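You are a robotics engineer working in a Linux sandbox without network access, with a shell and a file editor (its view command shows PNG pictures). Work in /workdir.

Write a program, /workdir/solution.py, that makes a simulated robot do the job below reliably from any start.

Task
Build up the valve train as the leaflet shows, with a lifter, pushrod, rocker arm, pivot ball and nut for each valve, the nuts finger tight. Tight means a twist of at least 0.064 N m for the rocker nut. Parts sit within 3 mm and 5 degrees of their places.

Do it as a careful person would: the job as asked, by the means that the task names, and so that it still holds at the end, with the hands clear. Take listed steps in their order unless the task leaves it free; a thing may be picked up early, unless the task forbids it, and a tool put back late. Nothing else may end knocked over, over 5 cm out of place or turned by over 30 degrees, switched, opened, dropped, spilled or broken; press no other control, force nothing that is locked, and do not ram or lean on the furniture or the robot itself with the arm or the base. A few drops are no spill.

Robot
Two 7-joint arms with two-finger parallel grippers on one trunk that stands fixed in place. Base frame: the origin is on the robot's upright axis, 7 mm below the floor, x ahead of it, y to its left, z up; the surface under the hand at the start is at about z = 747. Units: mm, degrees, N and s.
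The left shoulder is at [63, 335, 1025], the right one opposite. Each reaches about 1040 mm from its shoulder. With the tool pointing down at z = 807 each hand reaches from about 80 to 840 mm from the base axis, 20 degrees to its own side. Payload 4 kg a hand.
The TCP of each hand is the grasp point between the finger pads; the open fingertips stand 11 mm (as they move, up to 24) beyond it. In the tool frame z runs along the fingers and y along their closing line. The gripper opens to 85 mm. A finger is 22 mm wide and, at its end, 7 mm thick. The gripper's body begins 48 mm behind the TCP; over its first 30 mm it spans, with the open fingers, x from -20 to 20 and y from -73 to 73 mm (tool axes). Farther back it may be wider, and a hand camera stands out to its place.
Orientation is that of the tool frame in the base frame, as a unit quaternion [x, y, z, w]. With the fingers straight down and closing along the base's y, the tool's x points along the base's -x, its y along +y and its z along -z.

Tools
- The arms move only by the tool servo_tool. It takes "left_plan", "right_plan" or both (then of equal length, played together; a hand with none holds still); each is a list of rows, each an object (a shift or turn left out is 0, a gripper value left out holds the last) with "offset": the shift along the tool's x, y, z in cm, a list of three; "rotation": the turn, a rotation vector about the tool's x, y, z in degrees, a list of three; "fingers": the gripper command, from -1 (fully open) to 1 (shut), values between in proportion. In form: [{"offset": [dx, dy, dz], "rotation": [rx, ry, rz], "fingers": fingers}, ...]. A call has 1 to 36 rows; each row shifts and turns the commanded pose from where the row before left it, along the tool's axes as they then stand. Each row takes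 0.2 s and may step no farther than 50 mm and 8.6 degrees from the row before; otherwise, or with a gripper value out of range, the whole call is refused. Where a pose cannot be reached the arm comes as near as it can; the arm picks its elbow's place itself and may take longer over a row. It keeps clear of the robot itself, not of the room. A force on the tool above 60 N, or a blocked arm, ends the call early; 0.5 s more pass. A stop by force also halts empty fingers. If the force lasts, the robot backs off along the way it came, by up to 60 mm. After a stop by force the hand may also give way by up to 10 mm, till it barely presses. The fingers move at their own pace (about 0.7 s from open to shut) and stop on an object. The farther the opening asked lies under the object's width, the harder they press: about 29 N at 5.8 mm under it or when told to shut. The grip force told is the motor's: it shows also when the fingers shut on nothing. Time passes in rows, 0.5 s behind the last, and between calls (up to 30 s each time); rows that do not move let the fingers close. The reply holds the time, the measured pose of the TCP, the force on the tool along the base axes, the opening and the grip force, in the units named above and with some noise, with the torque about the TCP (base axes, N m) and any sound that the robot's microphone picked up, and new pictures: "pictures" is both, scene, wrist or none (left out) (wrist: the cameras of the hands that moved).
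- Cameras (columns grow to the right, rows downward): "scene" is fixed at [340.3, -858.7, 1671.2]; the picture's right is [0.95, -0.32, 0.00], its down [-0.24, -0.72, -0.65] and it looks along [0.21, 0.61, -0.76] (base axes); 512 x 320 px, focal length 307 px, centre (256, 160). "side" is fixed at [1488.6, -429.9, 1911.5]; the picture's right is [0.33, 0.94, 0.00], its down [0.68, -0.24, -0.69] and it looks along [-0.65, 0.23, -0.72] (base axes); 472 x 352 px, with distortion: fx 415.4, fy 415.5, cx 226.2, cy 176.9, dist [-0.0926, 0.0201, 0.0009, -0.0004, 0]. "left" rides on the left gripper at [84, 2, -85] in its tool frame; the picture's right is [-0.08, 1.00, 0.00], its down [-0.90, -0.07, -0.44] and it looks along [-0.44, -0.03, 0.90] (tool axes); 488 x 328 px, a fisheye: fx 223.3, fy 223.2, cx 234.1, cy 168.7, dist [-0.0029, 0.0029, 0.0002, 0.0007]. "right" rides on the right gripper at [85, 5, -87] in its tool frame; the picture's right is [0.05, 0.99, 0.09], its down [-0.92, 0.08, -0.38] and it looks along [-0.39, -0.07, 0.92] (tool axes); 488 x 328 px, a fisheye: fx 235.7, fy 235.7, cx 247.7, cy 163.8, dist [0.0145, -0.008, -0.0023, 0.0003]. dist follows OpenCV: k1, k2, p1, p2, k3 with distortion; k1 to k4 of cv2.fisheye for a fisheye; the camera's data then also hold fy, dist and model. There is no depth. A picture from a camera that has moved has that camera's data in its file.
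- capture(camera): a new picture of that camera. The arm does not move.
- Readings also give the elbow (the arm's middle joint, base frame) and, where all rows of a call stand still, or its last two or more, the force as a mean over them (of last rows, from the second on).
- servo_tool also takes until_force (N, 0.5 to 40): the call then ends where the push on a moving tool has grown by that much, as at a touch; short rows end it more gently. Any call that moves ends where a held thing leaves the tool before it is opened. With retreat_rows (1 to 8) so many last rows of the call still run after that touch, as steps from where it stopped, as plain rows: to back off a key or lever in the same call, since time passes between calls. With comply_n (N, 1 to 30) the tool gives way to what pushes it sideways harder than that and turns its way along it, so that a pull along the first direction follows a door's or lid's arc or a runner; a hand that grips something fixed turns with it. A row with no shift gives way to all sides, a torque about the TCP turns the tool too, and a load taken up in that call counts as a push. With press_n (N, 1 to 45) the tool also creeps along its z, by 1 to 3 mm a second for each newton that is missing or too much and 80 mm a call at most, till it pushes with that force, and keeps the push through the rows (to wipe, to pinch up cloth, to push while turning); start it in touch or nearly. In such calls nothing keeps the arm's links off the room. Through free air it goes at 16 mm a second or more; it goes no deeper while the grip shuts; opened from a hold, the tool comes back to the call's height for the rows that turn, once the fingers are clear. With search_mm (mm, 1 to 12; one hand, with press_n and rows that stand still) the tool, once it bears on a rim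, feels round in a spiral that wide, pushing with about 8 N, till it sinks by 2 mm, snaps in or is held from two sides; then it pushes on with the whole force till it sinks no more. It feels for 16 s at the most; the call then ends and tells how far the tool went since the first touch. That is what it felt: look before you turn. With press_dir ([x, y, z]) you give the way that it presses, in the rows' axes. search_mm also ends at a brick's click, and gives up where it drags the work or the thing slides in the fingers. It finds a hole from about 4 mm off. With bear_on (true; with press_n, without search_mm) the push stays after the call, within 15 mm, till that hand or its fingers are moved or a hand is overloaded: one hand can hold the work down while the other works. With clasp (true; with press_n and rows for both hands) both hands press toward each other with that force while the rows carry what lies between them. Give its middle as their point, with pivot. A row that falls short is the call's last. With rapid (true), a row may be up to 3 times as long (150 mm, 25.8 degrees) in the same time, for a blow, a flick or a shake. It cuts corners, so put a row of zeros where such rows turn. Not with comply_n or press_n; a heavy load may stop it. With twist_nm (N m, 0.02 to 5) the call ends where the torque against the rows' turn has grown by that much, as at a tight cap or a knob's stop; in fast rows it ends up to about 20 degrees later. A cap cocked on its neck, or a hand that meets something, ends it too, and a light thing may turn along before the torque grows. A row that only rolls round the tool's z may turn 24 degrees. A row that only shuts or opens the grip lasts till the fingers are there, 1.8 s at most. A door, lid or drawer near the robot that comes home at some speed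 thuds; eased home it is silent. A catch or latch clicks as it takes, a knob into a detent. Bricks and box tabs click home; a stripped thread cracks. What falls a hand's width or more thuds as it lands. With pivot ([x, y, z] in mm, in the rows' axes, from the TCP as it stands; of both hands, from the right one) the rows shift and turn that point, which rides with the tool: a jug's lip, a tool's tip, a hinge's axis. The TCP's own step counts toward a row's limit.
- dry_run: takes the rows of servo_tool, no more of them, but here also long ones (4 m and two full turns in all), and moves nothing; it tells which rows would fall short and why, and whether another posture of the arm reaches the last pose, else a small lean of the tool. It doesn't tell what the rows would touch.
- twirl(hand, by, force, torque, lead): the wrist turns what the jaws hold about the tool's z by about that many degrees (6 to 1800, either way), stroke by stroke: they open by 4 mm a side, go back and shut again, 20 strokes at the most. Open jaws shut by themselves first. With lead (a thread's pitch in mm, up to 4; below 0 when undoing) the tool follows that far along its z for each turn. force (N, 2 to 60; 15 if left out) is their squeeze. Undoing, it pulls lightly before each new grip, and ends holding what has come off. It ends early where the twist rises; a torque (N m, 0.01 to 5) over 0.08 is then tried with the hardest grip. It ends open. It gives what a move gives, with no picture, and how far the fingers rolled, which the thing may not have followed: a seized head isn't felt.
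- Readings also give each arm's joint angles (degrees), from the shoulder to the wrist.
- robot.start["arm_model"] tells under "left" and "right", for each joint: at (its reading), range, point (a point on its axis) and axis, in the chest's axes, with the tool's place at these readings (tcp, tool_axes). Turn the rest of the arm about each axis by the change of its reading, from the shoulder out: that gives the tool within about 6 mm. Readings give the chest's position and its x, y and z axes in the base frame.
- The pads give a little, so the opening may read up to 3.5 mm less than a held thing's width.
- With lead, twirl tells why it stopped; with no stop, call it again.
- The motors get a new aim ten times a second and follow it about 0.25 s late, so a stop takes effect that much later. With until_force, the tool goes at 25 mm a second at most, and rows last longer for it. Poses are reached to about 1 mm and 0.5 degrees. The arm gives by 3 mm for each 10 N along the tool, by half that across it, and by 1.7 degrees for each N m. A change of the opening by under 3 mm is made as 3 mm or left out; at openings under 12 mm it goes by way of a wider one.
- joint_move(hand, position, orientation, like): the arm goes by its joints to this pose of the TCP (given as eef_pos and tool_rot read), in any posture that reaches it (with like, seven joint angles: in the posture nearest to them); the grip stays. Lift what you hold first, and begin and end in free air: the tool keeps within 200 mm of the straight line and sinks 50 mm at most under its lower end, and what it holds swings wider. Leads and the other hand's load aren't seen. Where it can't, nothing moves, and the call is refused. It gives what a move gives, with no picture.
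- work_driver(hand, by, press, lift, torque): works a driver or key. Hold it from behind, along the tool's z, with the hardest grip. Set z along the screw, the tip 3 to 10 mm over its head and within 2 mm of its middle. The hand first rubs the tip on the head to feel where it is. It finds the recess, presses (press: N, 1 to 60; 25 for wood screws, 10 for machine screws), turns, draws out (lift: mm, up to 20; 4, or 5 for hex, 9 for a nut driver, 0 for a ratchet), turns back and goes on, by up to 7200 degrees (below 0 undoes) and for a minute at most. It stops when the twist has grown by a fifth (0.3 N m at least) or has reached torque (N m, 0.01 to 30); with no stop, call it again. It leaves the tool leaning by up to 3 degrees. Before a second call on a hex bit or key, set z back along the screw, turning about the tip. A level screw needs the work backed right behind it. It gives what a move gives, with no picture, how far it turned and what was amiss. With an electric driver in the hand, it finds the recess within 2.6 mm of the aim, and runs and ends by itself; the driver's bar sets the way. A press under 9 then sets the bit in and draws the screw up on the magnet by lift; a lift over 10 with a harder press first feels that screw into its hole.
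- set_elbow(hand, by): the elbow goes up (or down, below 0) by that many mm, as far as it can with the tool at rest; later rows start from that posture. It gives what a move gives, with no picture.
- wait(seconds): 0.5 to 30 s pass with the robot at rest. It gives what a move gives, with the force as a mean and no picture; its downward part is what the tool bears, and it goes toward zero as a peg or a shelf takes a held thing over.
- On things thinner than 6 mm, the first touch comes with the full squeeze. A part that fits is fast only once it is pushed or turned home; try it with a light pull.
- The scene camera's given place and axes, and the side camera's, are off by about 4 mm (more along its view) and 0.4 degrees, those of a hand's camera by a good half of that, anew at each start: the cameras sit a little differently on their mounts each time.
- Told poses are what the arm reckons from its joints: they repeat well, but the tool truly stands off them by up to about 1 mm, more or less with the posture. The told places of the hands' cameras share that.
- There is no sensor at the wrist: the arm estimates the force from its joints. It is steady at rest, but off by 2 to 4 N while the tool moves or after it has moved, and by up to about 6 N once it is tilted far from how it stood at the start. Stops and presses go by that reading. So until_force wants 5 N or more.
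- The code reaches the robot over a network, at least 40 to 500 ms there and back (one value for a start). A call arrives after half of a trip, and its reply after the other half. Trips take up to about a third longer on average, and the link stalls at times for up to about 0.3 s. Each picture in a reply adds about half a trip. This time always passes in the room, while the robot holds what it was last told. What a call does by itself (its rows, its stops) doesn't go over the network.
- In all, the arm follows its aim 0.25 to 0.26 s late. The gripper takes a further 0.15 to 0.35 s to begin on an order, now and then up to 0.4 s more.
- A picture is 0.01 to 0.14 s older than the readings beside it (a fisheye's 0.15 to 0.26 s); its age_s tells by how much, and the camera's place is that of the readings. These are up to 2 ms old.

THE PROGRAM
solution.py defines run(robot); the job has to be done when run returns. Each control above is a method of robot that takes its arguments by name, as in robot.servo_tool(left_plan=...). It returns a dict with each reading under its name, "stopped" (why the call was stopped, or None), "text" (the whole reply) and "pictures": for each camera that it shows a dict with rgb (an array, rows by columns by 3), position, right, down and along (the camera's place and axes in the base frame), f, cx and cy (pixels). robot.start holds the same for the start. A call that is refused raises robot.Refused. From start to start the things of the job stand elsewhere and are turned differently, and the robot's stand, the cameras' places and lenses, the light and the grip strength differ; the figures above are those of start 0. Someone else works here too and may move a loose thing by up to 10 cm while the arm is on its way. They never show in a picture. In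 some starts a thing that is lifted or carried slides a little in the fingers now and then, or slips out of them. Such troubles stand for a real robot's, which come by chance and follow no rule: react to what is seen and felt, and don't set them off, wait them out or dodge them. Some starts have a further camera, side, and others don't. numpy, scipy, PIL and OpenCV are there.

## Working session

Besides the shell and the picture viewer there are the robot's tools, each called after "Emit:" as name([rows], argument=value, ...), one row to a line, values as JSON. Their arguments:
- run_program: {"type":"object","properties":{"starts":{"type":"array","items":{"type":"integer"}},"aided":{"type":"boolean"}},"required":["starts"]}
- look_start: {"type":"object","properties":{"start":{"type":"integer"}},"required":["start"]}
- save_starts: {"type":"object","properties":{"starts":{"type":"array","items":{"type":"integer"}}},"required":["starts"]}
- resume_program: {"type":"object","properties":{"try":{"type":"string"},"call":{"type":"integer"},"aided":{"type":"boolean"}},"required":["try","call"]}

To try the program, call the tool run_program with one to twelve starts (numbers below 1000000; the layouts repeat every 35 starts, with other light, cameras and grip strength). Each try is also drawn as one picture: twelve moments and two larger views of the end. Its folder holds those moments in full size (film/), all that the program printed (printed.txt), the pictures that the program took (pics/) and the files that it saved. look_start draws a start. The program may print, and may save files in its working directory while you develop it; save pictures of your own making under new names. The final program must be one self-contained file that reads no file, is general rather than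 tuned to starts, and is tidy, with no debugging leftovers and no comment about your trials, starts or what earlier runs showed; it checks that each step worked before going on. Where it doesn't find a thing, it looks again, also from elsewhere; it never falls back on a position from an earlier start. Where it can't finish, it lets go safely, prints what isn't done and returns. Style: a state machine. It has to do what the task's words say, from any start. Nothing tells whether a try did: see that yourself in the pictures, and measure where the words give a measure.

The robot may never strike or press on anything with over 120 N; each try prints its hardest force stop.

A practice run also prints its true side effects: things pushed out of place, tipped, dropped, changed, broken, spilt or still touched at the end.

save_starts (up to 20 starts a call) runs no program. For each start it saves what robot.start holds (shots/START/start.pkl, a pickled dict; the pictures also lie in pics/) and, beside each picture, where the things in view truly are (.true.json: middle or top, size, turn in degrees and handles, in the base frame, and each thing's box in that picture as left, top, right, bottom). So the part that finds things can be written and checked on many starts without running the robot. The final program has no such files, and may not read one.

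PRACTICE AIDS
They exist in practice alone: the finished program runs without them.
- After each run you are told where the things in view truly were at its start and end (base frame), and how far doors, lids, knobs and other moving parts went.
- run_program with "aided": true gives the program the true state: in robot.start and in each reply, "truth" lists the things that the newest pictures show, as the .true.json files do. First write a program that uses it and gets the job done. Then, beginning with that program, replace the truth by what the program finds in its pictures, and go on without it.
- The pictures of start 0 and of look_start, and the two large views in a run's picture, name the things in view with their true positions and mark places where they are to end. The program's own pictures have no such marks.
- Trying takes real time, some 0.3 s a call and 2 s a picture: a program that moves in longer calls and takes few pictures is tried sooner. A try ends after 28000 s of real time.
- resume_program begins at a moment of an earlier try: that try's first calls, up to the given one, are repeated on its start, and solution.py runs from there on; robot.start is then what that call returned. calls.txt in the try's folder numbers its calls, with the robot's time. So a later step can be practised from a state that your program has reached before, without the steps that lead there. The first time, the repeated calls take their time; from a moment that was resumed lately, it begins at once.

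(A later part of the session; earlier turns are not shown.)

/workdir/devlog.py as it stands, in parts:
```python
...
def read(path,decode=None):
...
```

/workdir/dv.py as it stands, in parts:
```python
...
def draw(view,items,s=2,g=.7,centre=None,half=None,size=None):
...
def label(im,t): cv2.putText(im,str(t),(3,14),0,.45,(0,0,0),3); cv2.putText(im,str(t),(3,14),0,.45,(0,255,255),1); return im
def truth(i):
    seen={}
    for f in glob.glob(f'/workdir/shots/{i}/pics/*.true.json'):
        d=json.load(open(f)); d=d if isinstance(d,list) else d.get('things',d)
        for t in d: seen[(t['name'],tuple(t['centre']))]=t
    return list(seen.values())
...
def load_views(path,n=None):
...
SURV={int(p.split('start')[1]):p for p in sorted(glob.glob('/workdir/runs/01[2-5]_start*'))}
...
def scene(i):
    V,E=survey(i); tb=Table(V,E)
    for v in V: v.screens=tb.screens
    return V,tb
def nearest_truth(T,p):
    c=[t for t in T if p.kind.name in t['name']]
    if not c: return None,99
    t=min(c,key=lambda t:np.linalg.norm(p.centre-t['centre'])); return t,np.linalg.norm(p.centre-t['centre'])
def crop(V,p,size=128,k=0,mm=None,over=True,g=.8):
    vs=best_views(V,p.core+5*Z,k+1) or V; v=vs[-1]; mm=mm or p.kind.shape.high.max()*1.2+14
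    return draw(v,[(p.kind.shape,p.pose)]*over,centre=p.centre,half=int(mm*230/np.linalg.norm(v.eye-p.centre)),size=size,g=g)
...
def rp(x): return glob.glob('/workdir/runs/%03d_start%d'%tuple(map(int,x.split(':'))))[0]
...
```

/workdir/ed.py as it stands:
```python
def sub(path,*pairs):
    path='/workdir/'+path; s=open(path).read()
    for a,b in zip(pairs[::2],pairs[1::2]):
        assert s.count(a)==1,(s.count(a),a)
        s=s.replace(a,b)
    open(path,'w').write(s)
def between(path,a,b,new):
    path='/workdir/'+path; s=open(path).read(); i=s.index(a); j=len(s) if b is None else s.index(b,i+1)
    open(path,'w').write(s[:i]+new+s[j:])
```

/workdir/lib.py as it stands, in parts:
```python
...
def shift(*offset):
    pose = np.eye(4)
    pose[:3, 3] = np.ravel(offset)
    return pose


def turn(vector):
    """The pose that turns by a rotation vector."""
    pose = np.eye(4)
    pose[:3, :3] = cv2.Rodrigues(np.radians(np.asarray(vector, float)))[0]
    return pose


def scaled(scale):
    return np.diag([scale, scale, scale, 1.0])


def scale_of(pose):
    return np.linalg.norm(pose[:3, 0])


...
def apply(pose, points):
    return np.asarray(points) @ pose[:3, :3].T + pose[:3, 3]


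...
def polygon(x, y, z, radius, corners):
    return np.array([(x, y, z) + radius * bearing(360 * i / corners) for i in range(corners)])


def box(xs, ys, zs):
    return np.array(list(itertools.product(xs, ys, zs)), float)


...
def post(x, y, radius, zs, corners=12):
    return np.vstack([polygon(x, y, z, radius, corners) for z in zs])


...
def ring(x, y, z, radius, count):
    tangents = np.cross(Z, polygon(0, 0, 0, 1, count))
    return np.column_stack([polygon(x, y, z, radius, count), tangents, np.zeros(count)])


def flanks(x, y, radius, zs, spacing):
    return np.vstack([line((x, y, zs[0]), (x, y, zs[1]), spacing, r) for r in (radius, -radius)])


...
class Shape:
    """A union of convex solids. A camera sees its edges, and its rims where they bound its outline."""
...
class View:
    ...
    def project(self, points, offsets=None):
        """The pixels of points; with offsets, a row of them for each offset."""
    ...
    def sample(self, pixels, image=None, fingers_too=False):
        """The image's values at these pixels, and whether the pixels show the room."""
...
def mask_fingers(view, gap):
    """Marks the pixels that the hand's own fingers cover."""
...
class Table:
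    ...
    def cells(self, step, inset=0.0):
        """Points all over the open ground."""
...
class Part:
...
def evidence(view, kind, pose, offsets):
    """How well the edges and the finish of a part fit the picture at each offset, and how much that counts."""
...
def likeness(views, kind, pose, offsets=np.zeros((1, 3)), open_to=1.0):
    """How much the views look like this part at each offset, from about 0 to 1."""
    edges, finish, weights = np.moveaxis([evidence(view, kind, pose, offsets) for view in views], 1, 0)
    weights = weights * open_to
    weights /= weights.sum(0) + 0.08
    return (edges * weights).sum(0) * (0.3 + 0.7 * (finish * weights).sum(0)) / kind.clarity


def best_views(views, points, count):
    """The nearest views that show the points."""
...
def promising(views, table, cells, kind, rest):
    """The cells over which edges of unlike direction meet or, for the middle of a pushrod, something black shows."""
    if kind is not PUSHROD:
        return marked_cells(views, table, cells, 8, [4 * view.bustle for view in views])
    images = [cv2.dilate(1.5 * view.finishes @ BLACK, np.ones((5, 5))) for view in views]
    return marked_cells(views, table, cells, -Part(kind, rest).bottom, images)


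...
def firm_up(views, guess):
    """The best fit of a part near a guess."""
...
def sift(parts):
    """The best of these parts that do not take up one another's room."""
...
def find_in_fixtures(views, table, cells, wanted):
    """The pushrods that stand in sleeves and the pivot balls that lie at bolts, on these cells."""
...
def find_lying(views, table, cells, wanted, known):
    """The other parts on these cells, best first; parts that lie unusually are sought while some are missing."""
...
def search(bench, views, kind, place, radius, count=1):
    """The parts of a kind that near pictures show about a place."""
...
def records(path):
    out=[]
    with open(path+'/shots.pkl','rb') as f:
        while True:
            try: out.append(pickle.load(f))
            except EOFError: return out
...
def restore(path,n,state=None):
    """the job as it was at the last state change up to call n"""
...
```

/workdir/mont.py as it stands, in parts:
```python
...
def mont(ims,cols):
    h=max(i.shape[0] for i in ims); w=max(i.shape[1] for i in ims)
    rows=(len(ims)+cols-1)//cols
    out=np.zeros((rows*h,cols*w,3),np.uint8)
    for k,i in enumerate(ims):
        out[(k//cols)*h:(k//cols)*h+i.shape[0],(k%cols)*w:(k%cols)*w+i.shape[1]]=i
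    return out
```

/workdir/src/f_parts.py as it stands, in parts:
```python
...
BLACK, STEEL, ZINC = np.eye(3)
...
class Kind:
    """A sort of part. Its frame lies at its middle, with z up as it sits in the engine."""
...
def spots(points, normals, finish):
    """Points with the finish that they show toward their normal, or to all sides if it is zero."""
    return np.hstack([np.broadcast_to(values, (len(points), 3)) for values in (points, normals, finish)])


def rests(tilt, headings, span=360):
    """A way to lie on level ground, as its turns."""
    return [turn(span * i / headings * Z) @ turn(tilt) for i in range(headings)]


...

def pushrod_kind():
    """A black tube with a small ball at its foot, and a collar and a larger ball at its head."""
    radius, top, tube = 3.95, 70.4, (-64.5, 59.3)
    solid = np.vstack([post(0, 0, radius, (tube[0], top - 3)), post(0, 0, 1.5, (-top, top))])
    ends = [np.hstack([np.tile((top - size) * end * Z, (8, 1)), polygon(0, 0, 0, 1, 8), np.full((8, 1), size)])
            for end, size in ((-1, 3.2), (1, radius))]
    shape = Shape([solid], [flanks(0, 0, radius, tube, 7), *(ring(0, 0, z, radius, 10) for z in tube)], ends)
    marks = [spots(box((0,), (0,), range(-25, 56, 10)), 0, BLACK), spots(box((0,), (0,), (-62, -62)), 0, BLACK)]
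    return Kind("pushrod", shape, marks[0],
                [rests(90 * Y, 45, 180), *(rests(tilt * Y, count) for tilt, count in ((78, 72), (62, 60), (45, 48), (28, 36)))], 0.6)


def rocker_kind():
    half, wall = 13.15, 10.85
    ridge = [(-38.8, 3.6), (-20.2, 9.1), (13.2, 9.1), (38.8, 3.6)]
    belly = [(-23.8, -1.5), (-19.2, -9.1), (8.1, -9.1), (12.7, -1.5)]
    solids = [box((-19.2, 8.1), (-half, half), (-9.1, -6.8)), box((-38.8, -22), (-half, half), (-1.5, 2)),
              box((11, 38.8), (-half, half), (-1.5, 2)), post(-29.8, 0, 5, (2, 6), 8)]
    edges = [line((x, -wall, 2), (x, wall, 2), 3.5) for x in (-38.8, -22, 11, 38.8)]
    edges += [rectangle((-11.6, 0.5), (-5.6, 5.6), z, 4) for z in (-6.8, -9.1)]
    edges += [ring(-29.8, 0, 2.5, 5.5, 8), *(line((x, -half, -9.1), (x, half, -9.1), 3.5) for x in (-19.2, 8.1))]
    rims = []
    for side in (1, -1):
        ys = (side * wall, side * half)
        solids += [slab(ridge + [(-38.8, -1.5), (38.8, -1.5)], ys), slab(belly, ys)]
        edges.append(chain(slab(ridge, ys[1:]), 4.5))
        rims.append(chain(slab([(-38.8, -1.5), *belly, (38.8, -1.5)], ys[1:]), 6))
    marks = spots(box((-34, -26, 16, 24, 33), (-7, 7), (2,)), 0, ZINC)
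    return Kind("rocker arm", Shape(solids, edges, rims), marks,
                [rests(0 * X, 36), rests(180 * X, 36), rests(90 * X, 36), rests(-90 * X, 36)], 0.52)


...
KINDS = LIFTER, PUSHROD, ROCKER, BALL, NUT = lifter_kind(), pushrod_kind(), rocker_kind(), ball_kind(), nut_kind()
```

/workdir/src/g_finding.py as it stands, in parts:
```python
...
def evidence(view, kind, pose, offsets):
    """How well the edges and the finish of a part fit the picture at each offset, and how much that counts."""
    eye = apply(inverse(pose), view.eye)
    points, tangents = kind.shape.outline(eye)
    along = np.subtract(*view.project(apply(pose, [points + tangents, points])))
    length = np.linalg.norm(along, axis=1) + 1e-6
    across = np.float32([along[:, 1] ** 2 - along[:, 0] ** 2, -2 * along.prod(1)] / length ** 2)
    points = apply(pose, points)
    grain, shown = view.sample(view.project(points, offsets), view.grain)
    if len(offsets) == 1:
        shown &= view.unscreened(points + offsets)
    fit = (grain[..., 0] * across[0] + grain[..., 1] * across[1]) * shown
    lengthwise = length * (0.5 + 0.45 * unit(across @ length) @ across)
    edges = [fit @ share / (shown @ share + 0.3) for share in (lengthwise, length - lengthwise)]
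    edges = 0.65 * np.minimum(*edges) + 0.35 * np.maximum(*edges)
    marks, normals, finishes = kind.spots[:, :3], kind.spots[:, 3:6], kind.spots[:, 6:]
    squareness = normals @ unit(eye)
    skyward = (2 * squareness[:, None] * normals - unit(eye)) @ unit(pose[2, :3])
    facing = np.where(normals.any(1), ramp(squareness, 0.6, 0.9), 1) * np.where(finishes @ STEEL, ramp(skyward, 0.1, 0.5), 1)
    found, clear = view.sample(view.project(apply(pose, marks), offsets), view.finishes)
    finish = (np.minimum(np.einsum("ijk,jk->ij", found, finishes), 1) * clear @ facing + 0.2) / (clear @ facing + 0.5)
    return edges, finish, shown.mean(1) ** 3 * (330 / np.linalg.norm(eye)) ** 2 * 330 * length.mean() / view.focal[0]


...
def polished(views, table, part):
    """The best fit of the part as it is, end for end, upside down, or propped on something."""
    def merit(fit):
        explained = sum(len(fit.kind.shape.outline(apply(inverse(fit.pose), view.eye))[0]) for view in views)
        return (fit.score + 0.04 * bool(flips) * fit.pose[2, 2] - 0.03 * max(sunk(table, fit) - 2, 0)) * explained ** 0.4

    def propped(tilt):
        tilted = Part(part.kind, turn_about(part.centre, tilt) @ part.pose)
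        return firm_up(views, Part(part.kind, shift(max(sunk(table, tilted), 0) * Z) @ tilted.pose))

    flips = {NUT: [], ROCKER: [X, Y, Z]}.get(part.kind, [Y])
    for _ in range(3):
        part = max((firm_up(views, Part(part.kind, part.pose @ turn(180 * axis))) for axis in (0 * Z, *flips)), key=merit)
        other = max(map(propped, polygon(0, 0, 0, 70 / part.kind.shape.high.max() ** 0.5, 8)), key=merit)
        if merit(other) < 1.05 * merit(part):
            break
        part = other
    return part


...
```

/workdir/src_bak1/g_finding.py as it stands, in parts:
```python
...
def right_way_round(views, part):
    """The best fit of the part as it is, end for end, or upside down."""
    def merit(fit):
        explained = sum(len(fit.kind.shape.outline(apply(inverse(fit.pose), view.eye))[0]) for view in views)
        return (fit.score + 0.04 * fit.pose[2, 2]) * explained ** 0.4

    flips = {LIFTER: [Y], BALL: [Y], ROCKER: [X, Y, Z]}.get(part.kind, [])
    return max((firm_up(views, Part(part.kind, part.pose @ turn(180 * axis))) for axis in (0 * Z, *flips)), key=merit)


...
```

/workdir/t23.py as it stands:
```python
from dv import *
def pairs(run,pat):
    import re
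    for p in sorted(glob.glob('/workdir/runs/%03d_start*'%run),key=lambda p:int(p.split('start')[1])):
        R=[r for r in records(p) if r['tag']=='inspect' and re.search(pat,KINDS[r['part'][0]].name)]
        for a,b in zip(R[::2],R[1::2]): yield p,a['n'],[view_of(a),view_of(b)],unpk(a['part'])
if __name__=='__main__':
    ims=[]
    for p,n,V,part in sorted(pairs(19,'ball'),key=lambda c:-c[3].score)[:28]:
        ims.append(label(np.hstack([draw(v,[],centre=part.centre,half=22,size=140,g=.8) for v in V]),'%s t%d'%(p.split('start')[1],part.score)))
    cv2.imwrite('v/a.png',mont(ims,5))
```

View /workdir/v/a.png

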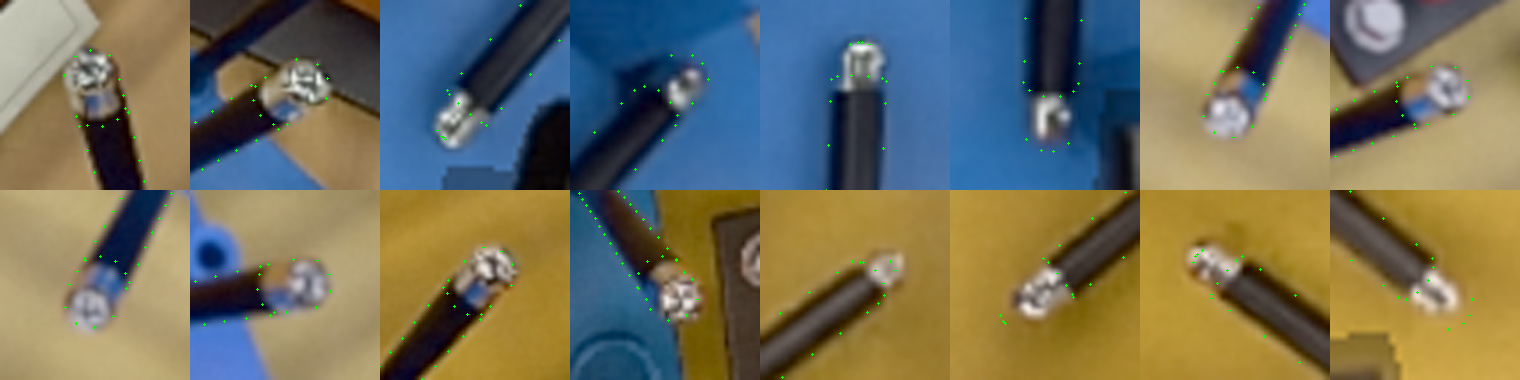

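```bash
cd /workdir && cat > t29.py <<'EOF'
from t23 import *
zs=np.arange(54,75,1.5)
print(zs)
for p,n,V,part in pairs(18,'pushrod'):
    if (p[-2:],n) in [('14',466),('14',455),('24',275)]:
        t=[t for e in devlog.read(p+'/log.pkl',0)[n:n+1] for t in e[2]['truth'] if 'pushrod' in t['name'] and t.get('tilt',0)>45][0]
        s=scale_of(part.pose)
        c=[Part(PUSHROD,shift(t['centre'])@turn(a*Z)@turn(90*Y)@scaled(s)) for a in np.arange(0,180,.5)]
        b=max(c,key=lambda q:likeness(V,PUSHROD,q.pose)[0])
        for e in(-1,1):
            P=apply(b.pose,box((0,),(-1,0,1),e*zs))
            print(n,e,np.mean([v.sample(v.project(P),v.finishes)[0][:,:2].reshape(3,-1,2).mean(0) for v in V],0).T.round(1).tolist())
        P=apply(b.pose,box((0,),np.arange(-7,7.1,1),range(-50,50,5)))
        print(np.mean([v.sample(v.project(P))[0].mean(1).reshape(15,-1).mean(1) for v in V],0).round())
EOF
python t29.py
```

```text
[54.  55.5 57.  58.5 60.  61.5 63.  64.5 66.  67.5 69.  70.5 72.  73.5]
455 -1 [[1.0, 1.0, 1.0, 1.0, 1.0, 1.0, 0.5, 0.0, 0.0, 0.10000000149011612, 0.0, 0.0, 0.0, 0.0], [0.0, 0.0, 0.0, 0.0, 0.0, 0.0, 0.4000000059604645, 0.8999999761581421, 0.8999999761581421, 0.800000011920929, 0.699999988079071, 0.10000000149011612, 0.0, 0.0]]
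455 1 [[0.5, 0.5, 0.5, 0.5, 0.5, 0.4000000059604645, 0.20000000298023224, 0.0, 0.0, 0.0, 0.0, 0.0, 0.0, 0.0], [0.5, 0.5, 0.5, 0.5, 0.5, 0.5, 0.699999988079071, 1.0, 0.8999999761581421, 1.0, 0.8999999761581421, 0.5, 0.5, 0.5]]
[60. 58. 55. 43. 24. 17. 21. 24. 26. 21. 18. 25. 49. 66. 69.]
466 -1 [[1.0, 1.0, 1.0, 1.0, 1.0, 0.8999999761581421, 0.4000000059604645, 0.0, 0.0, 0.10000000149011612, 0.0, 0.0, 0.0, 0.0], [0.0, 0.0, 0.0, 0.0, 0.0, 0.0, 0.5, 0.8999999761581421, 0.8999999761581421, 0.800000011920929, 0.800000011920929, 0.30000001192092896, 0.0, 0.0]]
466 1 [[0.8999999761581421, 0.8999999761581421, 0.8999999761581421, 0.8999999761581421, 0.8999999761581421, 0.30000001192092896, 0.0, 0.0, 0.0, 0.0, 0.0, 0.0, 0.0, 0.0], [0.0, 0.0, 0.0, 0.0, 0.0, 0.30000001192092896, 0.699999988079071, 0.699999988079071, 0.800000011920929, 0.699999988079071, 0.20000000298023224, 0.0, 0.0, 0.0]]
[62. 59. 57. 49. 29. 16. 18. 22. 26. 24. 19. 22. 44. 67. 73.]
275 -1 [[0.5, 0.5, 0.5, 0.5, 0.5, 0.20000000298023224, 0.10000000149011612, 0.0, 0.0, 0.0, 0.0, 0.0, 0.0, 0.0], [0.4000000059604645, 0.5, 0.4000000059604645, 0.4000000059604645, 0.4000000059604645, 0.699999988079071, 0.800000011920929, 1.0, 1.0, 1.0, 0.6000000238418579, 0.20000000298023224, 0.0, 0.0]]
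275 1 [[0.4000000059604645, 0.4000000059604645, 0.5, 0.5, 0.4000000059604645, 0.10000000149011612, 0.0, 0.0, 0.0, 0.0, 0.0, 0.0, 0.0, 0.0], [0.5, 0.5, 0.5, 0.5, 0.6000000238418579, 1.0, 1.0, 1.0, 1.0, 1.0, 0.800000011920929, 0.10000000149011612, 0.0, 0.0]]
[91. 94. 91. 57. 26. 33. 39. 39. 34. 18. 19. 48. 72. 74. 74.]
```

```bash
cd /workdir && python - <<'EOF'
from ed import *
between('src/f_parts.py','def pushrod_kind','def rocker_kind','''def pushrod_kind():
    radius, top, tube = 3.95, 70.4, (-61.3, 61.3)
    solid = np.vstack([post(0, 0, radius, (3 - top, top - 3)), post(0, 0, 1.5, (-top, top))])
    shape = Shape([solid], [flanks(0, 0, radius, tube, 7), *(ring(0, 0, z, radius, 12) for z in tube)])
    propped = [rests(tilt * Y, headings) for tilt, headings in ((78, 72), (62, 60), (45, 48), (28, 36))]
    return Kind("pushrod", shape, spots(box((0,), (0,), range(-25, 56, 10)), 0, BLACK), [rests(90 * Y, 45, 180), *propped], 0.6)


''')
sub('src/g_finding.py','{NUT: [], ROCKER: [X, Y, Z]}.get(part.kind, [Y])','{LIFTER: [Y], BALL: [Y], ROCKER: [X, Y, Z]}.get(part.kind, [])')
EOF
S=320 N=5 python t27.py 18 pushrod
```

```text
018_start14 203 pushr true None est 0.65 [  2.3 -63.4  27.2] t80
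018_start14 237 pushr true t1 est 0.40 [-5.   6.6  2. ] t26
018_start14 455 pushr true t90 est 0.71 [-0.9 -7.3 -0.4] t89
018_start14 466 pushr true t90 est 0.77 [-0.9 -0.1  0.2] t89
018_start15 227 pushr true t1 est 0.71 [-0.2 -0.6  0. ] t1
018_start19 166 pushr true t1 est 0.39 [-0.9  0.  -0.3] t1
018_start19 193 pushr true t1 est 0.68 [-0.5  0.1 -0.3] t1
018_start20 228 pushr true t1 est 0.78 [0.  0.5 0.1] t1
018_start22 166 pushr true t1 est 0.78 [ 0.1  0.5 -1. ] t0
018_start22 193 pushr true t1 est 0.52 [ 0.   0.4 -1. ] t1
018_start22 221 pushr true t1 est 0.64 [ 0.1  0.3 -1. ] t1
018_start22 247 pushr true t1 est 0.66 [ 0.2  0.5 -1. ] t1
018_start23 251 pushr true t1 est 0.78 [-0.4 -0.3 -0.4] t1
018_start24 166 pushr true t1 est 0.66 [ 0.2 -0.2 -0.4] t1
018_start24 210 pushr true t8 est 1.28 [  4.  -48.4  34.1] t11
018_start24 224 pushr true t3 est 0.69 [ 4.7  7.8 -1.3] t10
018_start24 228 pushr true t3 est 0.41 [ 4.8 33.  -0.9] t8
018_start24 234 pushr true t3 est None
018_start24 240 pushr true t3 est 0.43 [-18.5 -11.8  -0.5] t3
018_start24 246 pushr true t3 est 0.42 [ 1.  -8.  -0.7] t6
018_start24 275 pushr true t90 est 0.61 [ 0.3 -0.1  0.2] t89
018_start24 283 pushr true t3 est None
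018_start24 299 pushr true t3 est None
018_start24 335 pushr true None est 0.59 [-26.2  39.1  75. ] t39
018_start24 419 pushr true t3 est None
57 0.5s each
```

```bash
cd /workdir && python - <<'EOF'
from ed import *
sub('src/f_parts.py','''    return Kind("pushrod", shape, spots(box((0,), (0,), range(-25, 56, 10)), 0, BLACK), [rests(90 * Y, 45, 180), *propped], 0.6)
''','''    around = polygon(0, 0, 0, 1, 6)
    marks = [spots(box((0,), (0,), range(-27, 28, 18)), 0, BLACK), spots(box((0,), (0,), (45,)), 0, BLACK),
             *(spots(3 * around + z * Z, around, STEEL if abs(z) > 62 else BLACK) for z in (-65, -58, 58, 65))]
    return Kind("pushrod", shape, np.vstack(marks), [rests(90 * Y, 45, 180), *propped], 0.72)
''')
sub('src/g_finding.py','''    edges = 0.65 * np.minimum(*edges) + 0.35 * np.maximum(*edges)
''','''    edges = np.average(np.sort(edges, axis=0), axis=0, weights=(1, 3) if kind is PUSHROD else (13, 7))
''')
EOF
S=320 N=5 python t27.py 18 pushrod
```

```text
018_start14 203 pushr true None est 0.89 [ -5.3 -67.9   4.7] t89
018_start14 237 pushr true t1 est 0.46 [-6.7  6.7 -8.3] t26
018_start14 274 pushr true t1 est 0.79 [ 0.2 -0.6 -1. ] t1
018_start15 227 pushr true t1 est 0.72 [-0.3 -0.7  0. ] t1
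018_start19 166 pushr true t1 est 0.66 [-0.9  0.  -0.3] t1
018_start19 193 pushr true t1 est 0.74 [-0.5  0.1 -0.3] t1
018_start20 228 pushr true t1 est 0.77 [0.  0.5 0.1] t1
018_start22 166 pushr true t1 est 0.78 [ 0.1  0.5 -1. ] t0
018_start22 193 pushr true t1 est 0.61 [ 0.   0.4 -1. ] t1
018_start22 221 pushr true t1 est 0.66 [ 0.1  0.3 -1. ] t1
018_start22 247 pushr true t1 est 0.66 [ 0.2  0.5 -1. ] t1
018_start23 251 pushr true t1 est 0.79 [-0.4 -0.3 -0.4] t1
018_start24 166 pushr true t1 est 0.66 [ 0.2 -0.2 -0.4] t1
018_start24 210 pushr true t8 est 1.07 [  1.  -50.9  31.7] t13
018_start24 224 pushr true t3 est 0.76 [ 0.1  1.1 -0.7] t6
018_start24 228 pushr true t3 est 0.44 [ 4.8 33.  -0.9] t8
018_start24 234 pushr true t3 est None
018_start24 240 pushr true t3 est 0.44 [-18.5 -11.8  -0.5] t3
018_start24 246 pushr true t3 est 0.44 [ 1.  -8.  -0.7] t6
018_start24 275 pushr true t90 est 0.77 [ 0.3 -0.1  0.2] t89
018_start24 283 pushr true t3 est None
018_start24 299 pushr true t3 est None
018_start24 335 pushr true None est 0.59 [-26.9  44.2  71.4] t45
018_start24 419 pushr true t3 est None
018_start24 455 pushr true None est 0.49 [30.  -7.8 49.8] t33
57 0.5s each
```

```bash
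cd /workdir && cat > t28.py <<'EOF'
from t23 import *
ims=[]
for p,n,V,part in pairs(18,'pushrod'):
    if (p[-2:],n) in [('19',166),('22',193),('24',166),('15',227)]:
        b=restore(p,n)[0].bench
        for v in V: v.screens=b.table.screens
        f=search(b,V,PUSHROD,part.centre,20)[0]; print(f.score,[np.round(evidence(v,PUSHROD,f.pose,np.zeros((1,3))),2).ravel() for v in V])
        for v in V:
            ims.append(draw(v,[(PUSHROD.shape,f.pose),(PUSHROD.spots[:5,:3],f.pose,(0,0,255))],centre=f.centre+20*Z,half=50,size=200,g=.7))
cv2.imwrite('v/a.png',mont(ims,8))
EOF
python t28.py
```

```text
0.7222411692789059 [array([0.63, 0.91, 0.94]), array([0.54, 0.95, 1.02])]
0.663819598145718 [array([0.54, 0.93, 0.88]), array([0.59, 0.95, 0.86])]
0.6149467071048847 [array([0.57, 0.61, 0.92]), array([0.62, 0.75, 1.05])]
0.658277046332011 [array([0.72, 0.88, 1.17]), array([0.37, 0.79, 0.97])]
```

View /workdir/v/a.png

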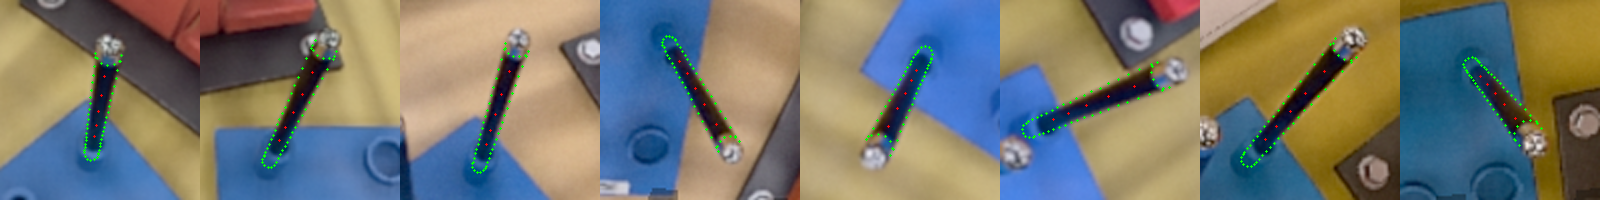

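```bash
cd /workdir && sed -i 's/\[flanks(0, 0, radius, tube, 7), /[flanks(0, 0, 3.7, tube, 7), /' src/f_parts.py && sed -i 's/solid = np.vstack(\[post(0, 0, radius, (3 - top, top - 3))/solid = np.vstack([post(0, 0, radius, (3 - top, top - 3))/; s/radius, top, tube = 3.95, 70.4/radius, top, tube = 3.7, 70.4/; s/flanks(0, 0, 3.7, tube, 7)/flanks(0, 0, radius, tube, 7)/' src/f_parts.py && python t27.py 18 pushrod | grep -v start24
cat > t30.py <<'EOF'
"""finder on the first surveys of runs"""
from dv import *
from multiprocessing import Pool
def first_survey(p):
    R=records(p); n=next(r for r in R if r['tag']=='table')['n']; job=restore(p,n)[0]; L,M,V=load_views(p,22); V=[v for v in V if v.call<=n]
    for v in V:
        v.mount=next(a for a in job.arms if a.side==v.side).mount; mask_fingers(v,85); v.screens=job.bench.table.screens
    T={(t['name'],tuple(np.round(np.array(t['centre'])/8))):t for e in L[:n+1] for t in e[2].get('truth',[])}
    return V,job.bench.table,list(T.values())
def one(p):
    cv2.setNumThreads(1)
    if isinstance(p,int): (V,tb),T,name=scene(p),truth(p),str(p)
    else: V,tb,T=first_survey(p); name=p.split('start')[1]
    t=time.process_time(); c=tb.cells(3.5); W=dict.fromkeys(KINDS,4); P=find_in_fixtures(V,tb,c,W); P=sift(P+find_lying(V,tb,c,W,P)); txt='%3s '%name; ims=[]
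    if isinstance(p,int): pickle.dump([(KINDS.index(q.kind),q.pose,q.score) for q in P],open(f'cache/p{p}.pkl','wb'))
    for k in KINDS:
        Q=[p for p in P if p.kind is k][:6]
        txt+=k.name[:3]+' '+' '.join('%d%s'%(100*p.score,'*' if d<7 else '') for p in Q[2:] for _,d in[nearest_truth(T,p)]).ljust(16)
        ims+=[label(crop(V,p,size=128,over=j<4),'%s %s%d %.2f'%(name,k.name[:2],j,p.score)) for j,p in enumerate(Q[:5]) if (p.score<.62 and j<4) or (j==4 and p.score>.5)]
    return txt+'%ds'%(time.process_time()-t),ims
if __name__=='__main__':
    todo=sum([sorted(SURV) if a=='S' else [rp(a)] if ':' in a else sorted(glob.glob('/workdir/runs/%03d_start*'%int(a))) for a in sys.argv[1:]],[])
    R=Pool(2).map(one,todo); print('\n'.join(r[0] for r in R))
    cv2.imwrite('v/a.png',mont(sum((r[1] for r in R),[]),12))
EOF
python t30.py S 18 19
```

```text
018_start14 203 pushr true None est 0.89 [ -5.3 -68.    4.4] t89
018_start14 237 pushr true t1 est 0.45 [-6.7  6.9 -8.2] t26
018_start15 227 pushr true t1 est 0.70 [-0.3 -0.6  0. ] t1
018_start18 233 pushr true t1 est 0.74 [ 0.1  0.2 -0.6] t1
018_start19 166 pushr true t1 est 0.64 [-0.8  0.2 -0.3] t1
018_start19 193 pushr true t1 est 0.69 [-0.5  0.3 -0.3] t1
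018_start20 228 pushr true t1 est 0.77 [0.1 0.5 0.1] t1
018_start20 257 pushr true t1 est 0.80 [0.4 0.8 0.1] t1
018_start22 166 pushr true t1 est 0.76 [-0.1  0.6 -1. ] t1
018_start22 193 pushr true t1 est 0.58 [ 0.   0.6 -1. ] t1
018_start22 221 pushr true t1 est 0.68 [-0.   0.4 -1. ] t1
018_start22 247 pushr true t1 est 0.65 [ 0.6  0.6 -1. ] t1
018_start23 223 pushr true t1 est 0.79 [-0.3 -0.3 -0.4] t1
57 0.5s each
Still running in the background as job /tmp/bash_jobs.1000/701611729306 (pid 6685).
```

View /workdir/v/a.png

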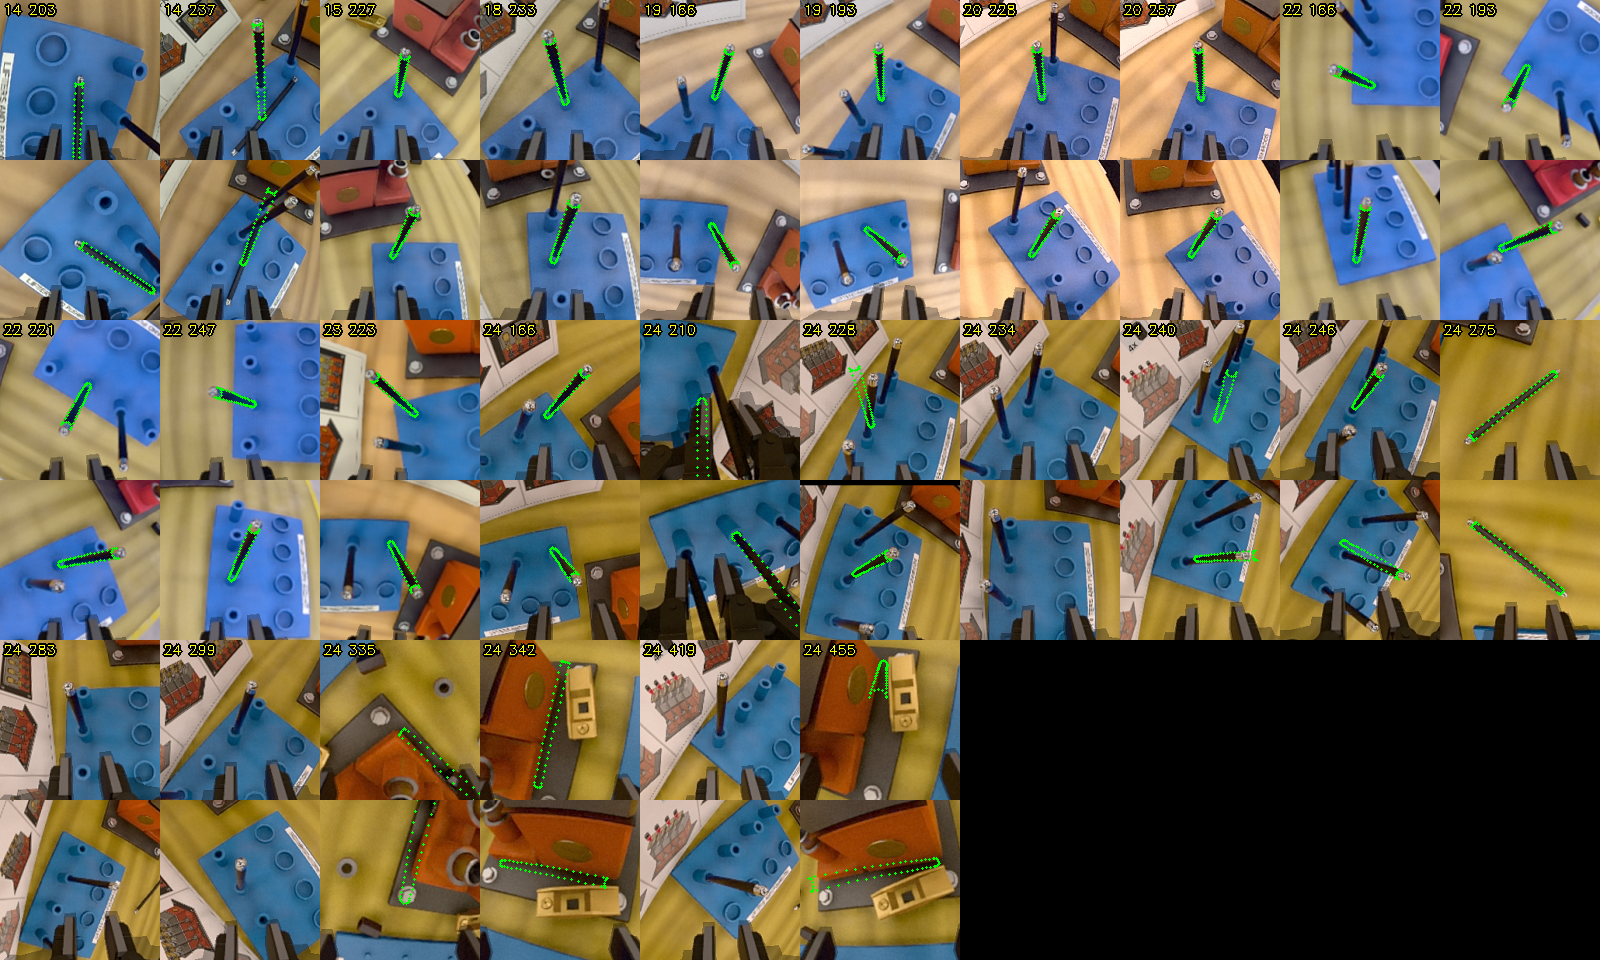

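```bash
tail -n +15 /tmp/bash_jobs.1000/701611729306/stdout | sed 's/  */ /g'; tail -3 /tmp/bash_jobs.1000/701611729306/stderr
```

```text
 0 lif 94* 89* pus 59* 57 56 52* roc 81* 77* piv 73* 68* 41 37 nut 87 62 40s
 1 lif 99* 97* pus 59* 58* 58* 56 roc 76* 75* piv 73* 52* 39 37 nut 83 80 40s
 2 lif 113* 94* pus 58* 57* 56 56* roc 101* 92* piv 70* 58* 37 36 nut 95 84 45 33 39s
 3 lif 95* 82* 39 pus 53* 50* 48 48 roc 86* 78* piv 87* 82* 36 36 nut 89 62 36s
 4 lif 115* 79* pus 50* 50 48* 48 roc 95* 90* piv 83* 71* 37 37 nut 85 68 29s
 5 lif 118* 108* pus 59* 55* 54* 48 roc 112* 90* piv 71* 59* 39 36 nut 90 80 37s
 6 lif 108* 95* pus 50* 49* 49* 48* roc 86* 82* 39 piv 92* 89* 36 35 nut 74 58 29s
 7 lif 95* 95* pus 64 57* 57 57* roc 101* 76* piv 92* 77* 37 36 nut 104 91 35s
 8 lif 117* 117* pus 55 55 54* 53 roc 91* 87* piv 78 72* 37 37 nut 91 90 27s
 9 lif 107* 107* pus 61* 58* 50 48 roc 84* 49* 47 43 piv 90* 89* 37 37 nut 83 82 45 40 49s
 10 lif 110* 100* pus 50* 49 48* 47* roc 81* 73* 39 piv 69 59* 37 37 nut 65* 57 37s
 11 lif 107* 101* pus 60* 58* 56 53 roc 94* 88* piv 57* 48 45 37 nut 96 90 38s
 12 lif 115* 81* pus 54 53* 53* 52 roc 99* 98* 44 piv 77* 60* 37 37 nut 96 90 37s
 13 lif 102* 88* pus 60* 58* 58* 49 roc 97* 93* piv 79* 39 37 37 nut 88 80 33s
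 16 lif 112* 111* pus 53 51* 49* 49 roc 98* 90* piv 91* 84* 37 37 nut 81 75 29s
 17 lif 82* 79* pus 62 60* 60 59 roc 90* 88* piv 93* 42 42* 37 nut 97 79 62 43s
 21 lif 108* 89* pus 53 52 51 48* roc 95* 91* piv 69* 43 37* 37 nut 79 70 41s
 25 lif 110* 93* pus 45 44 43* 42* roc 89* 88* 39 piv 77* 46 44 38* nut 97 82 35s
 30 lif 99* 97* pus 54 52* 52 51* roc 88* 86* piv 84* 69* 39 37 nut 71 62 44 35s
 32 lif 111* 97* 34 pus 56* 54* 54 48 roc 101* 84* 44 piv 82* 41 40 37 nut 98 86 38s
 34 lif 105* 86* pus 62 55 52 52* roc 96* 91* 35 piv 88* 86 37 36 nut 96 95 31s
 14 lif 127* 122* pus 65 65* 65* 63* roc 108* 106* piv 78* 77* 37 37 nut 98 89 30s
 15 lif 110* 110* pus 54* 54* 53 47* roc 84* 83* piv 88* 81* 37 37 nut 94 92 31s
 18 lif 105* 74* pus 60* 58* 58* 56* roc 103* 102* piv 67* 57* 41 37 nut 107 71 37s
 19 lif 116* 109* pus 52* 50 50* 47* roc 92* 90* piv 89* 86* 37 37 nut 91 74 31s
 20 lif 107* 103* pus 59* 58* 54* 54 roc 82* 75* piv 87* 85* 37 37 nut 82 78 31s
 22 lif 108* 84* pus 49 49* 44* 43 roc 95* 91* 38 piv 86* 78* 37 37 nut 94 52 33 29s
 23 lif 89* 77* pus 55* 53 52* 50* roc 83* 80* piv 70* 69* 37 36 nut 83 59 38s
 24 lif 103* 102* pus 51* 50* 47* 45 roc 100* 97* piv 85* 67* 37 36 nut 55 50 40s
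 11 lif 105* 105* pus 62* 59* 54 52 roc 91* 90* piv 55* 46 37 36 nut 90 88 33 39s
 13 lif 106* 89* pus 55* 50 50 50 roc 104* 98* piv 80* 37 36 36 nut 83 79 34 36s
 18 lif 103* 73* pus 50 50 48* 48* roc 104* 102* piv 70* 55* 37 37 nut 108 70 39s
 2 lif 111* 96* pus 59* 58* 56 54* roc 101* 93* piv 75* 59* 39 37 nut 100 85 38 39s
 21 lif 109* 97* pus 52 50* 49* 49 roc 98* 92* piv 75* 38 37 36 nut 85 69 40s
 25 lif 105* 92* pus 46 43* 38* 36* roc 92* 91* 43 piv 82* 47 45 39 nut 96 89 34s
 28 lif 112* 105* pus 63 61* 59* 58* roc 104* 98* piv 62* 62* 46 37 nut 89 78 37s
 30 lif 101* 97* pus 52* 52 50* 45 roc 87* 86* piv 87* 73* 37 37 nut 71 62 41 29s
 32 lif 103* 95* 34 pus 60* 56* 54 47 roc 99* 87* 43 piv 85* 44 41 41 nut 101 79 36s
 9 lif 107* 103* pus 61* 60* 49 46 roc 98* 83* 34 piv 88* 87* 37 36 nut 82 80 52 33 30s
```

View /workdir/v/a.png

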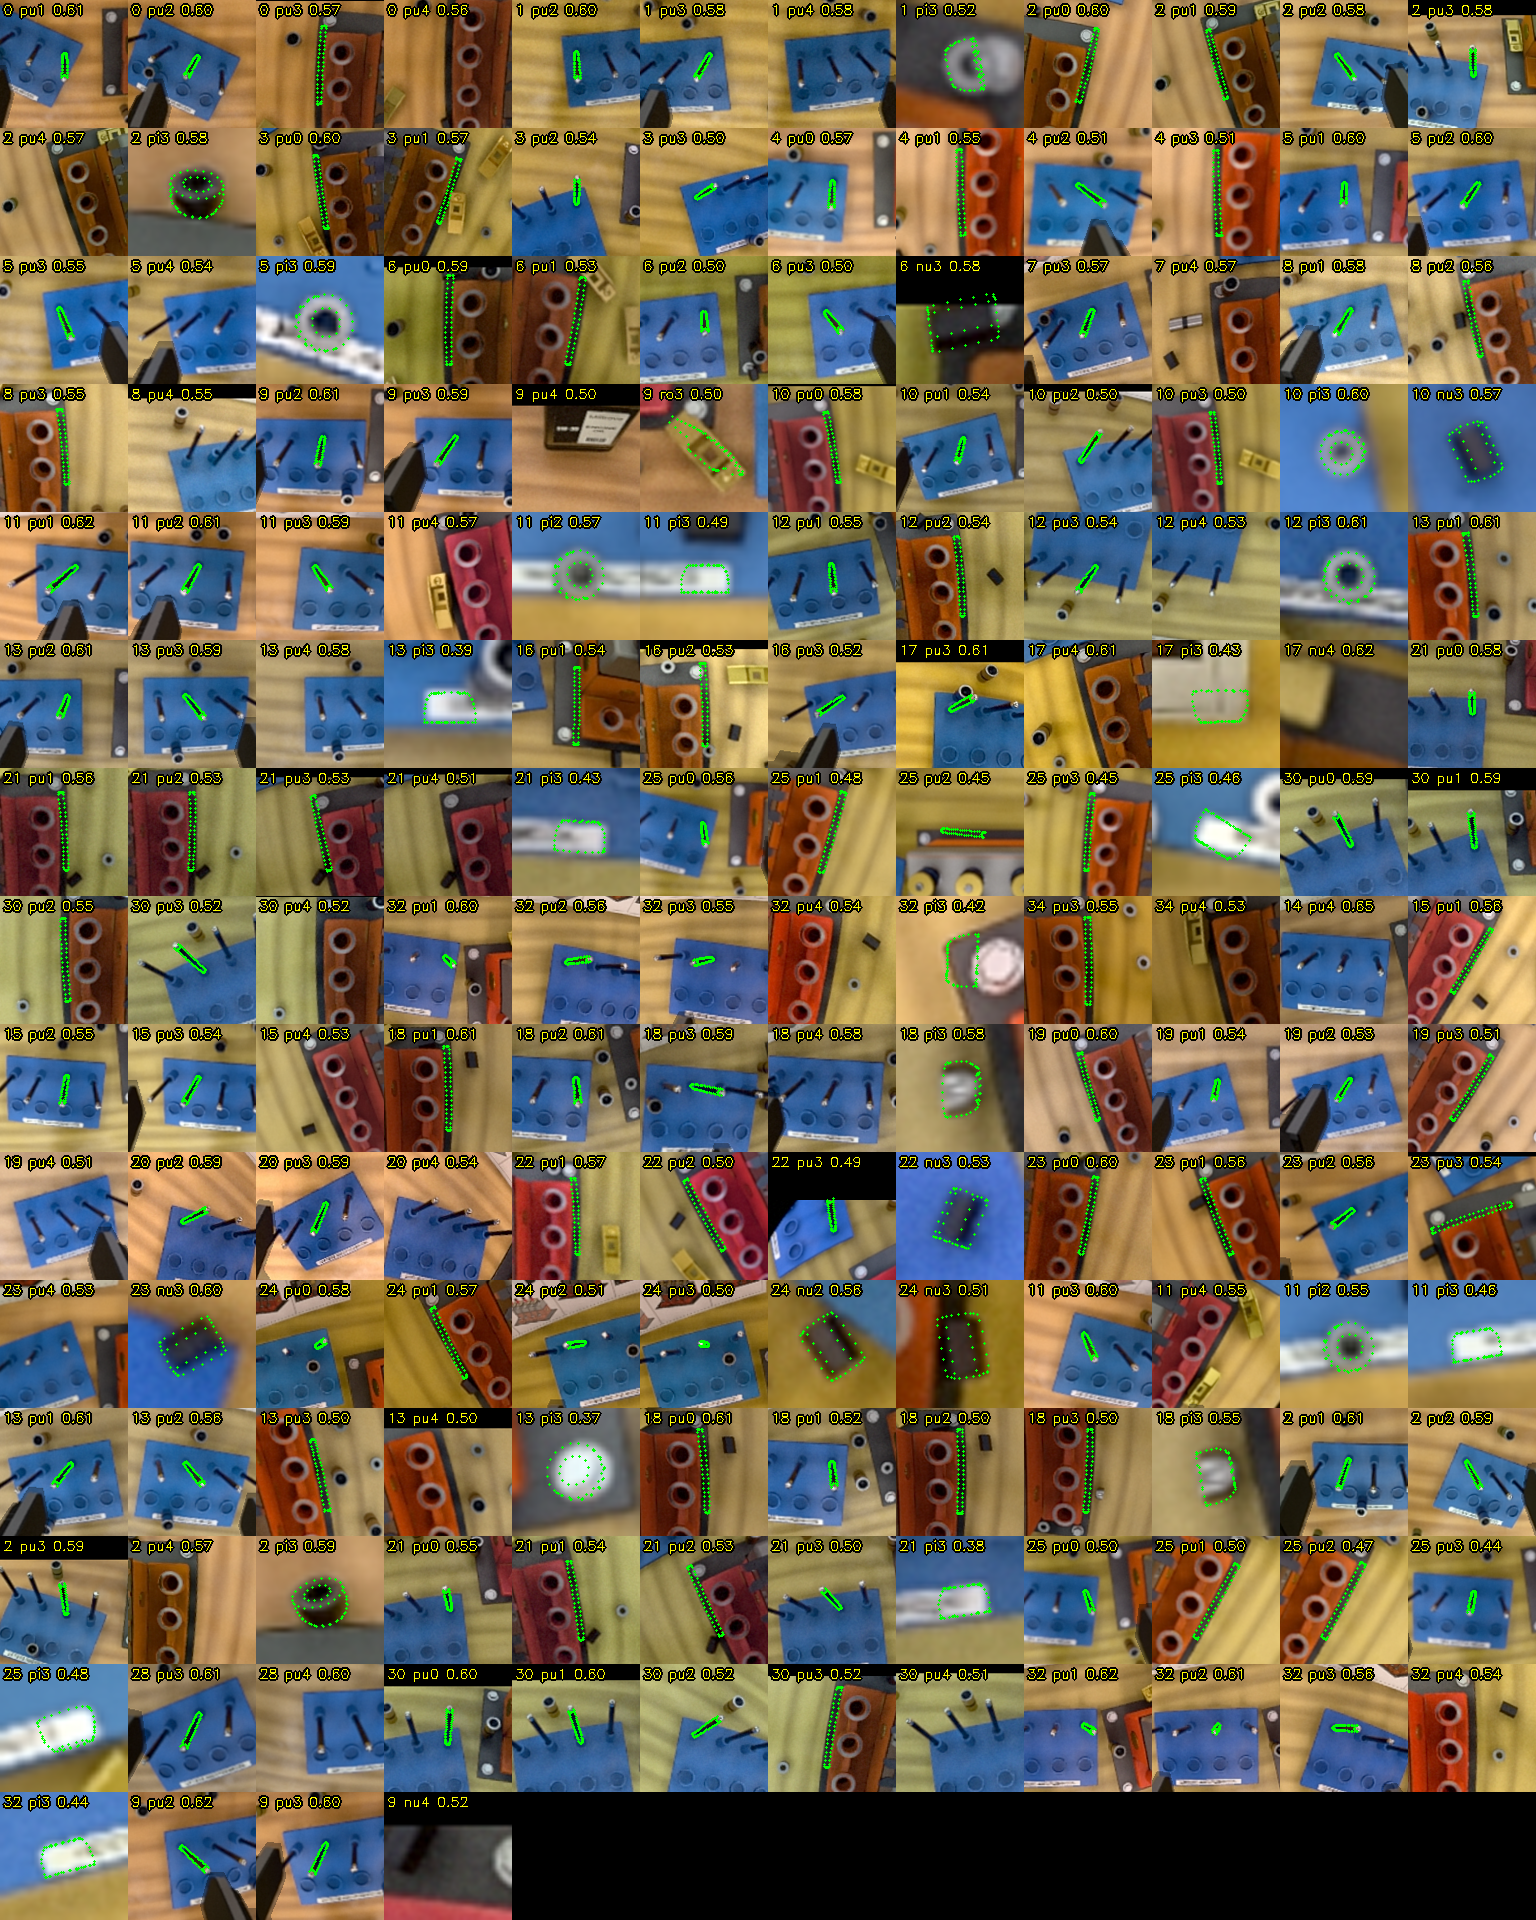

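```bash
cd /workdir && cat > t31.py <<'EOF'
from t30 import *
ims=[]
for x in (11,13,17,32,'19:11','19:13','19:32'):
    if isinstance(x,int): (V,tb),T=scene(x),truth(x)
    else: V,tb,T=first_survey(rp(x))
    t=next(t for t in T if 'ball' in t['name'] and t.get('tilt',0)>45); s=scale_of(tb.engine)
    b=max((firm_up(V,Part(BALL,shift(t['centre'])@turn(a*Z)@turn(57*Y)@scaled(s))) for a in range(0,360,30)),key=lambda q:q.score)
    c=tb.cells(3.5); c=promising(V,tb,c,BALL,None)
    print(x,'%.2f'%b.score,b.centre-t['centre'],len(c),np.linalg.norm((c-t['centre'])[:,:2],axis=1).min().round(1),[np.round(evidence(v,BALL,b.pose,np.zeros((1,3))),1).ravel() for v in best_views(V,b.core+5*Z,4)])
    ims.append(np.vstack([crop(V,b,size=110,k=k,over=False) for k in range(3)]))
cv2.imwrite('v/a.png',np.hstack(ims))
EOF
python t31.py
```

```text
11 0.29 [0.59 0.02 0.1 ] 7221 0.8 [array([0.4, 0.7, 0.6]), array([0.1, 0.8, 0.4]), array([0.1, 0.6, 0.4]), array([0.2, 0.7, 0.3])]
13 0.22 [ 1.43 -1.01 -0.67] 6465 1.3 [array([0.5, 0.1, 0.5]), array([0.4, 0.2, 0.3]), array([0.3, 0.6, 0.2]), array([0.1, 0.5, 0.1])]
17 0.33 [ 1.19 -1.13  2.43] 9182 2.2 [array([0.3, 0.5, 0.5]), array([0.4, 0.7, 0.4]), array([0.3, 0.8, 0.3]), array([0.3, 0.6, 0.2])]
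32 0.38 [-0.19 -0.54 -0.46] 7600 0.5 [array([0.4, 0.7, 0.5]), array([0.3, 0.7, 0.4]), array([0.4, 0.7, 0.3]), array([0.3, 0.7, 0.3])]
19:11 0.28 [0.88 1.87 1.33] 7121 0.8 [array([0.3, 0.7, 0.5]), array([0.2, 0.7, 0.4]), array([0.2, 0.7, 0.4]), array([0.3, 0.8, 0.3])]
19:13 0.25 [ 0.08  1.24 -0.1 ] 6224 1.4 [array([0.3, 0.5, 0.5]), array([0.4, 0.8, 0.4]), array([0.2, 0.7, 0.2]), array([0.2, 0.9, 0.2])]
19:32 0.36 [ 0.38 -0.75 -1.21] 7641 0.5 [array([0.3, 0.7, 0.4]), array([0.3, 0.8, 0.3]), array([0.3, 0.7, 0.3]), array([0.3, 0.8, 0.3])]
```

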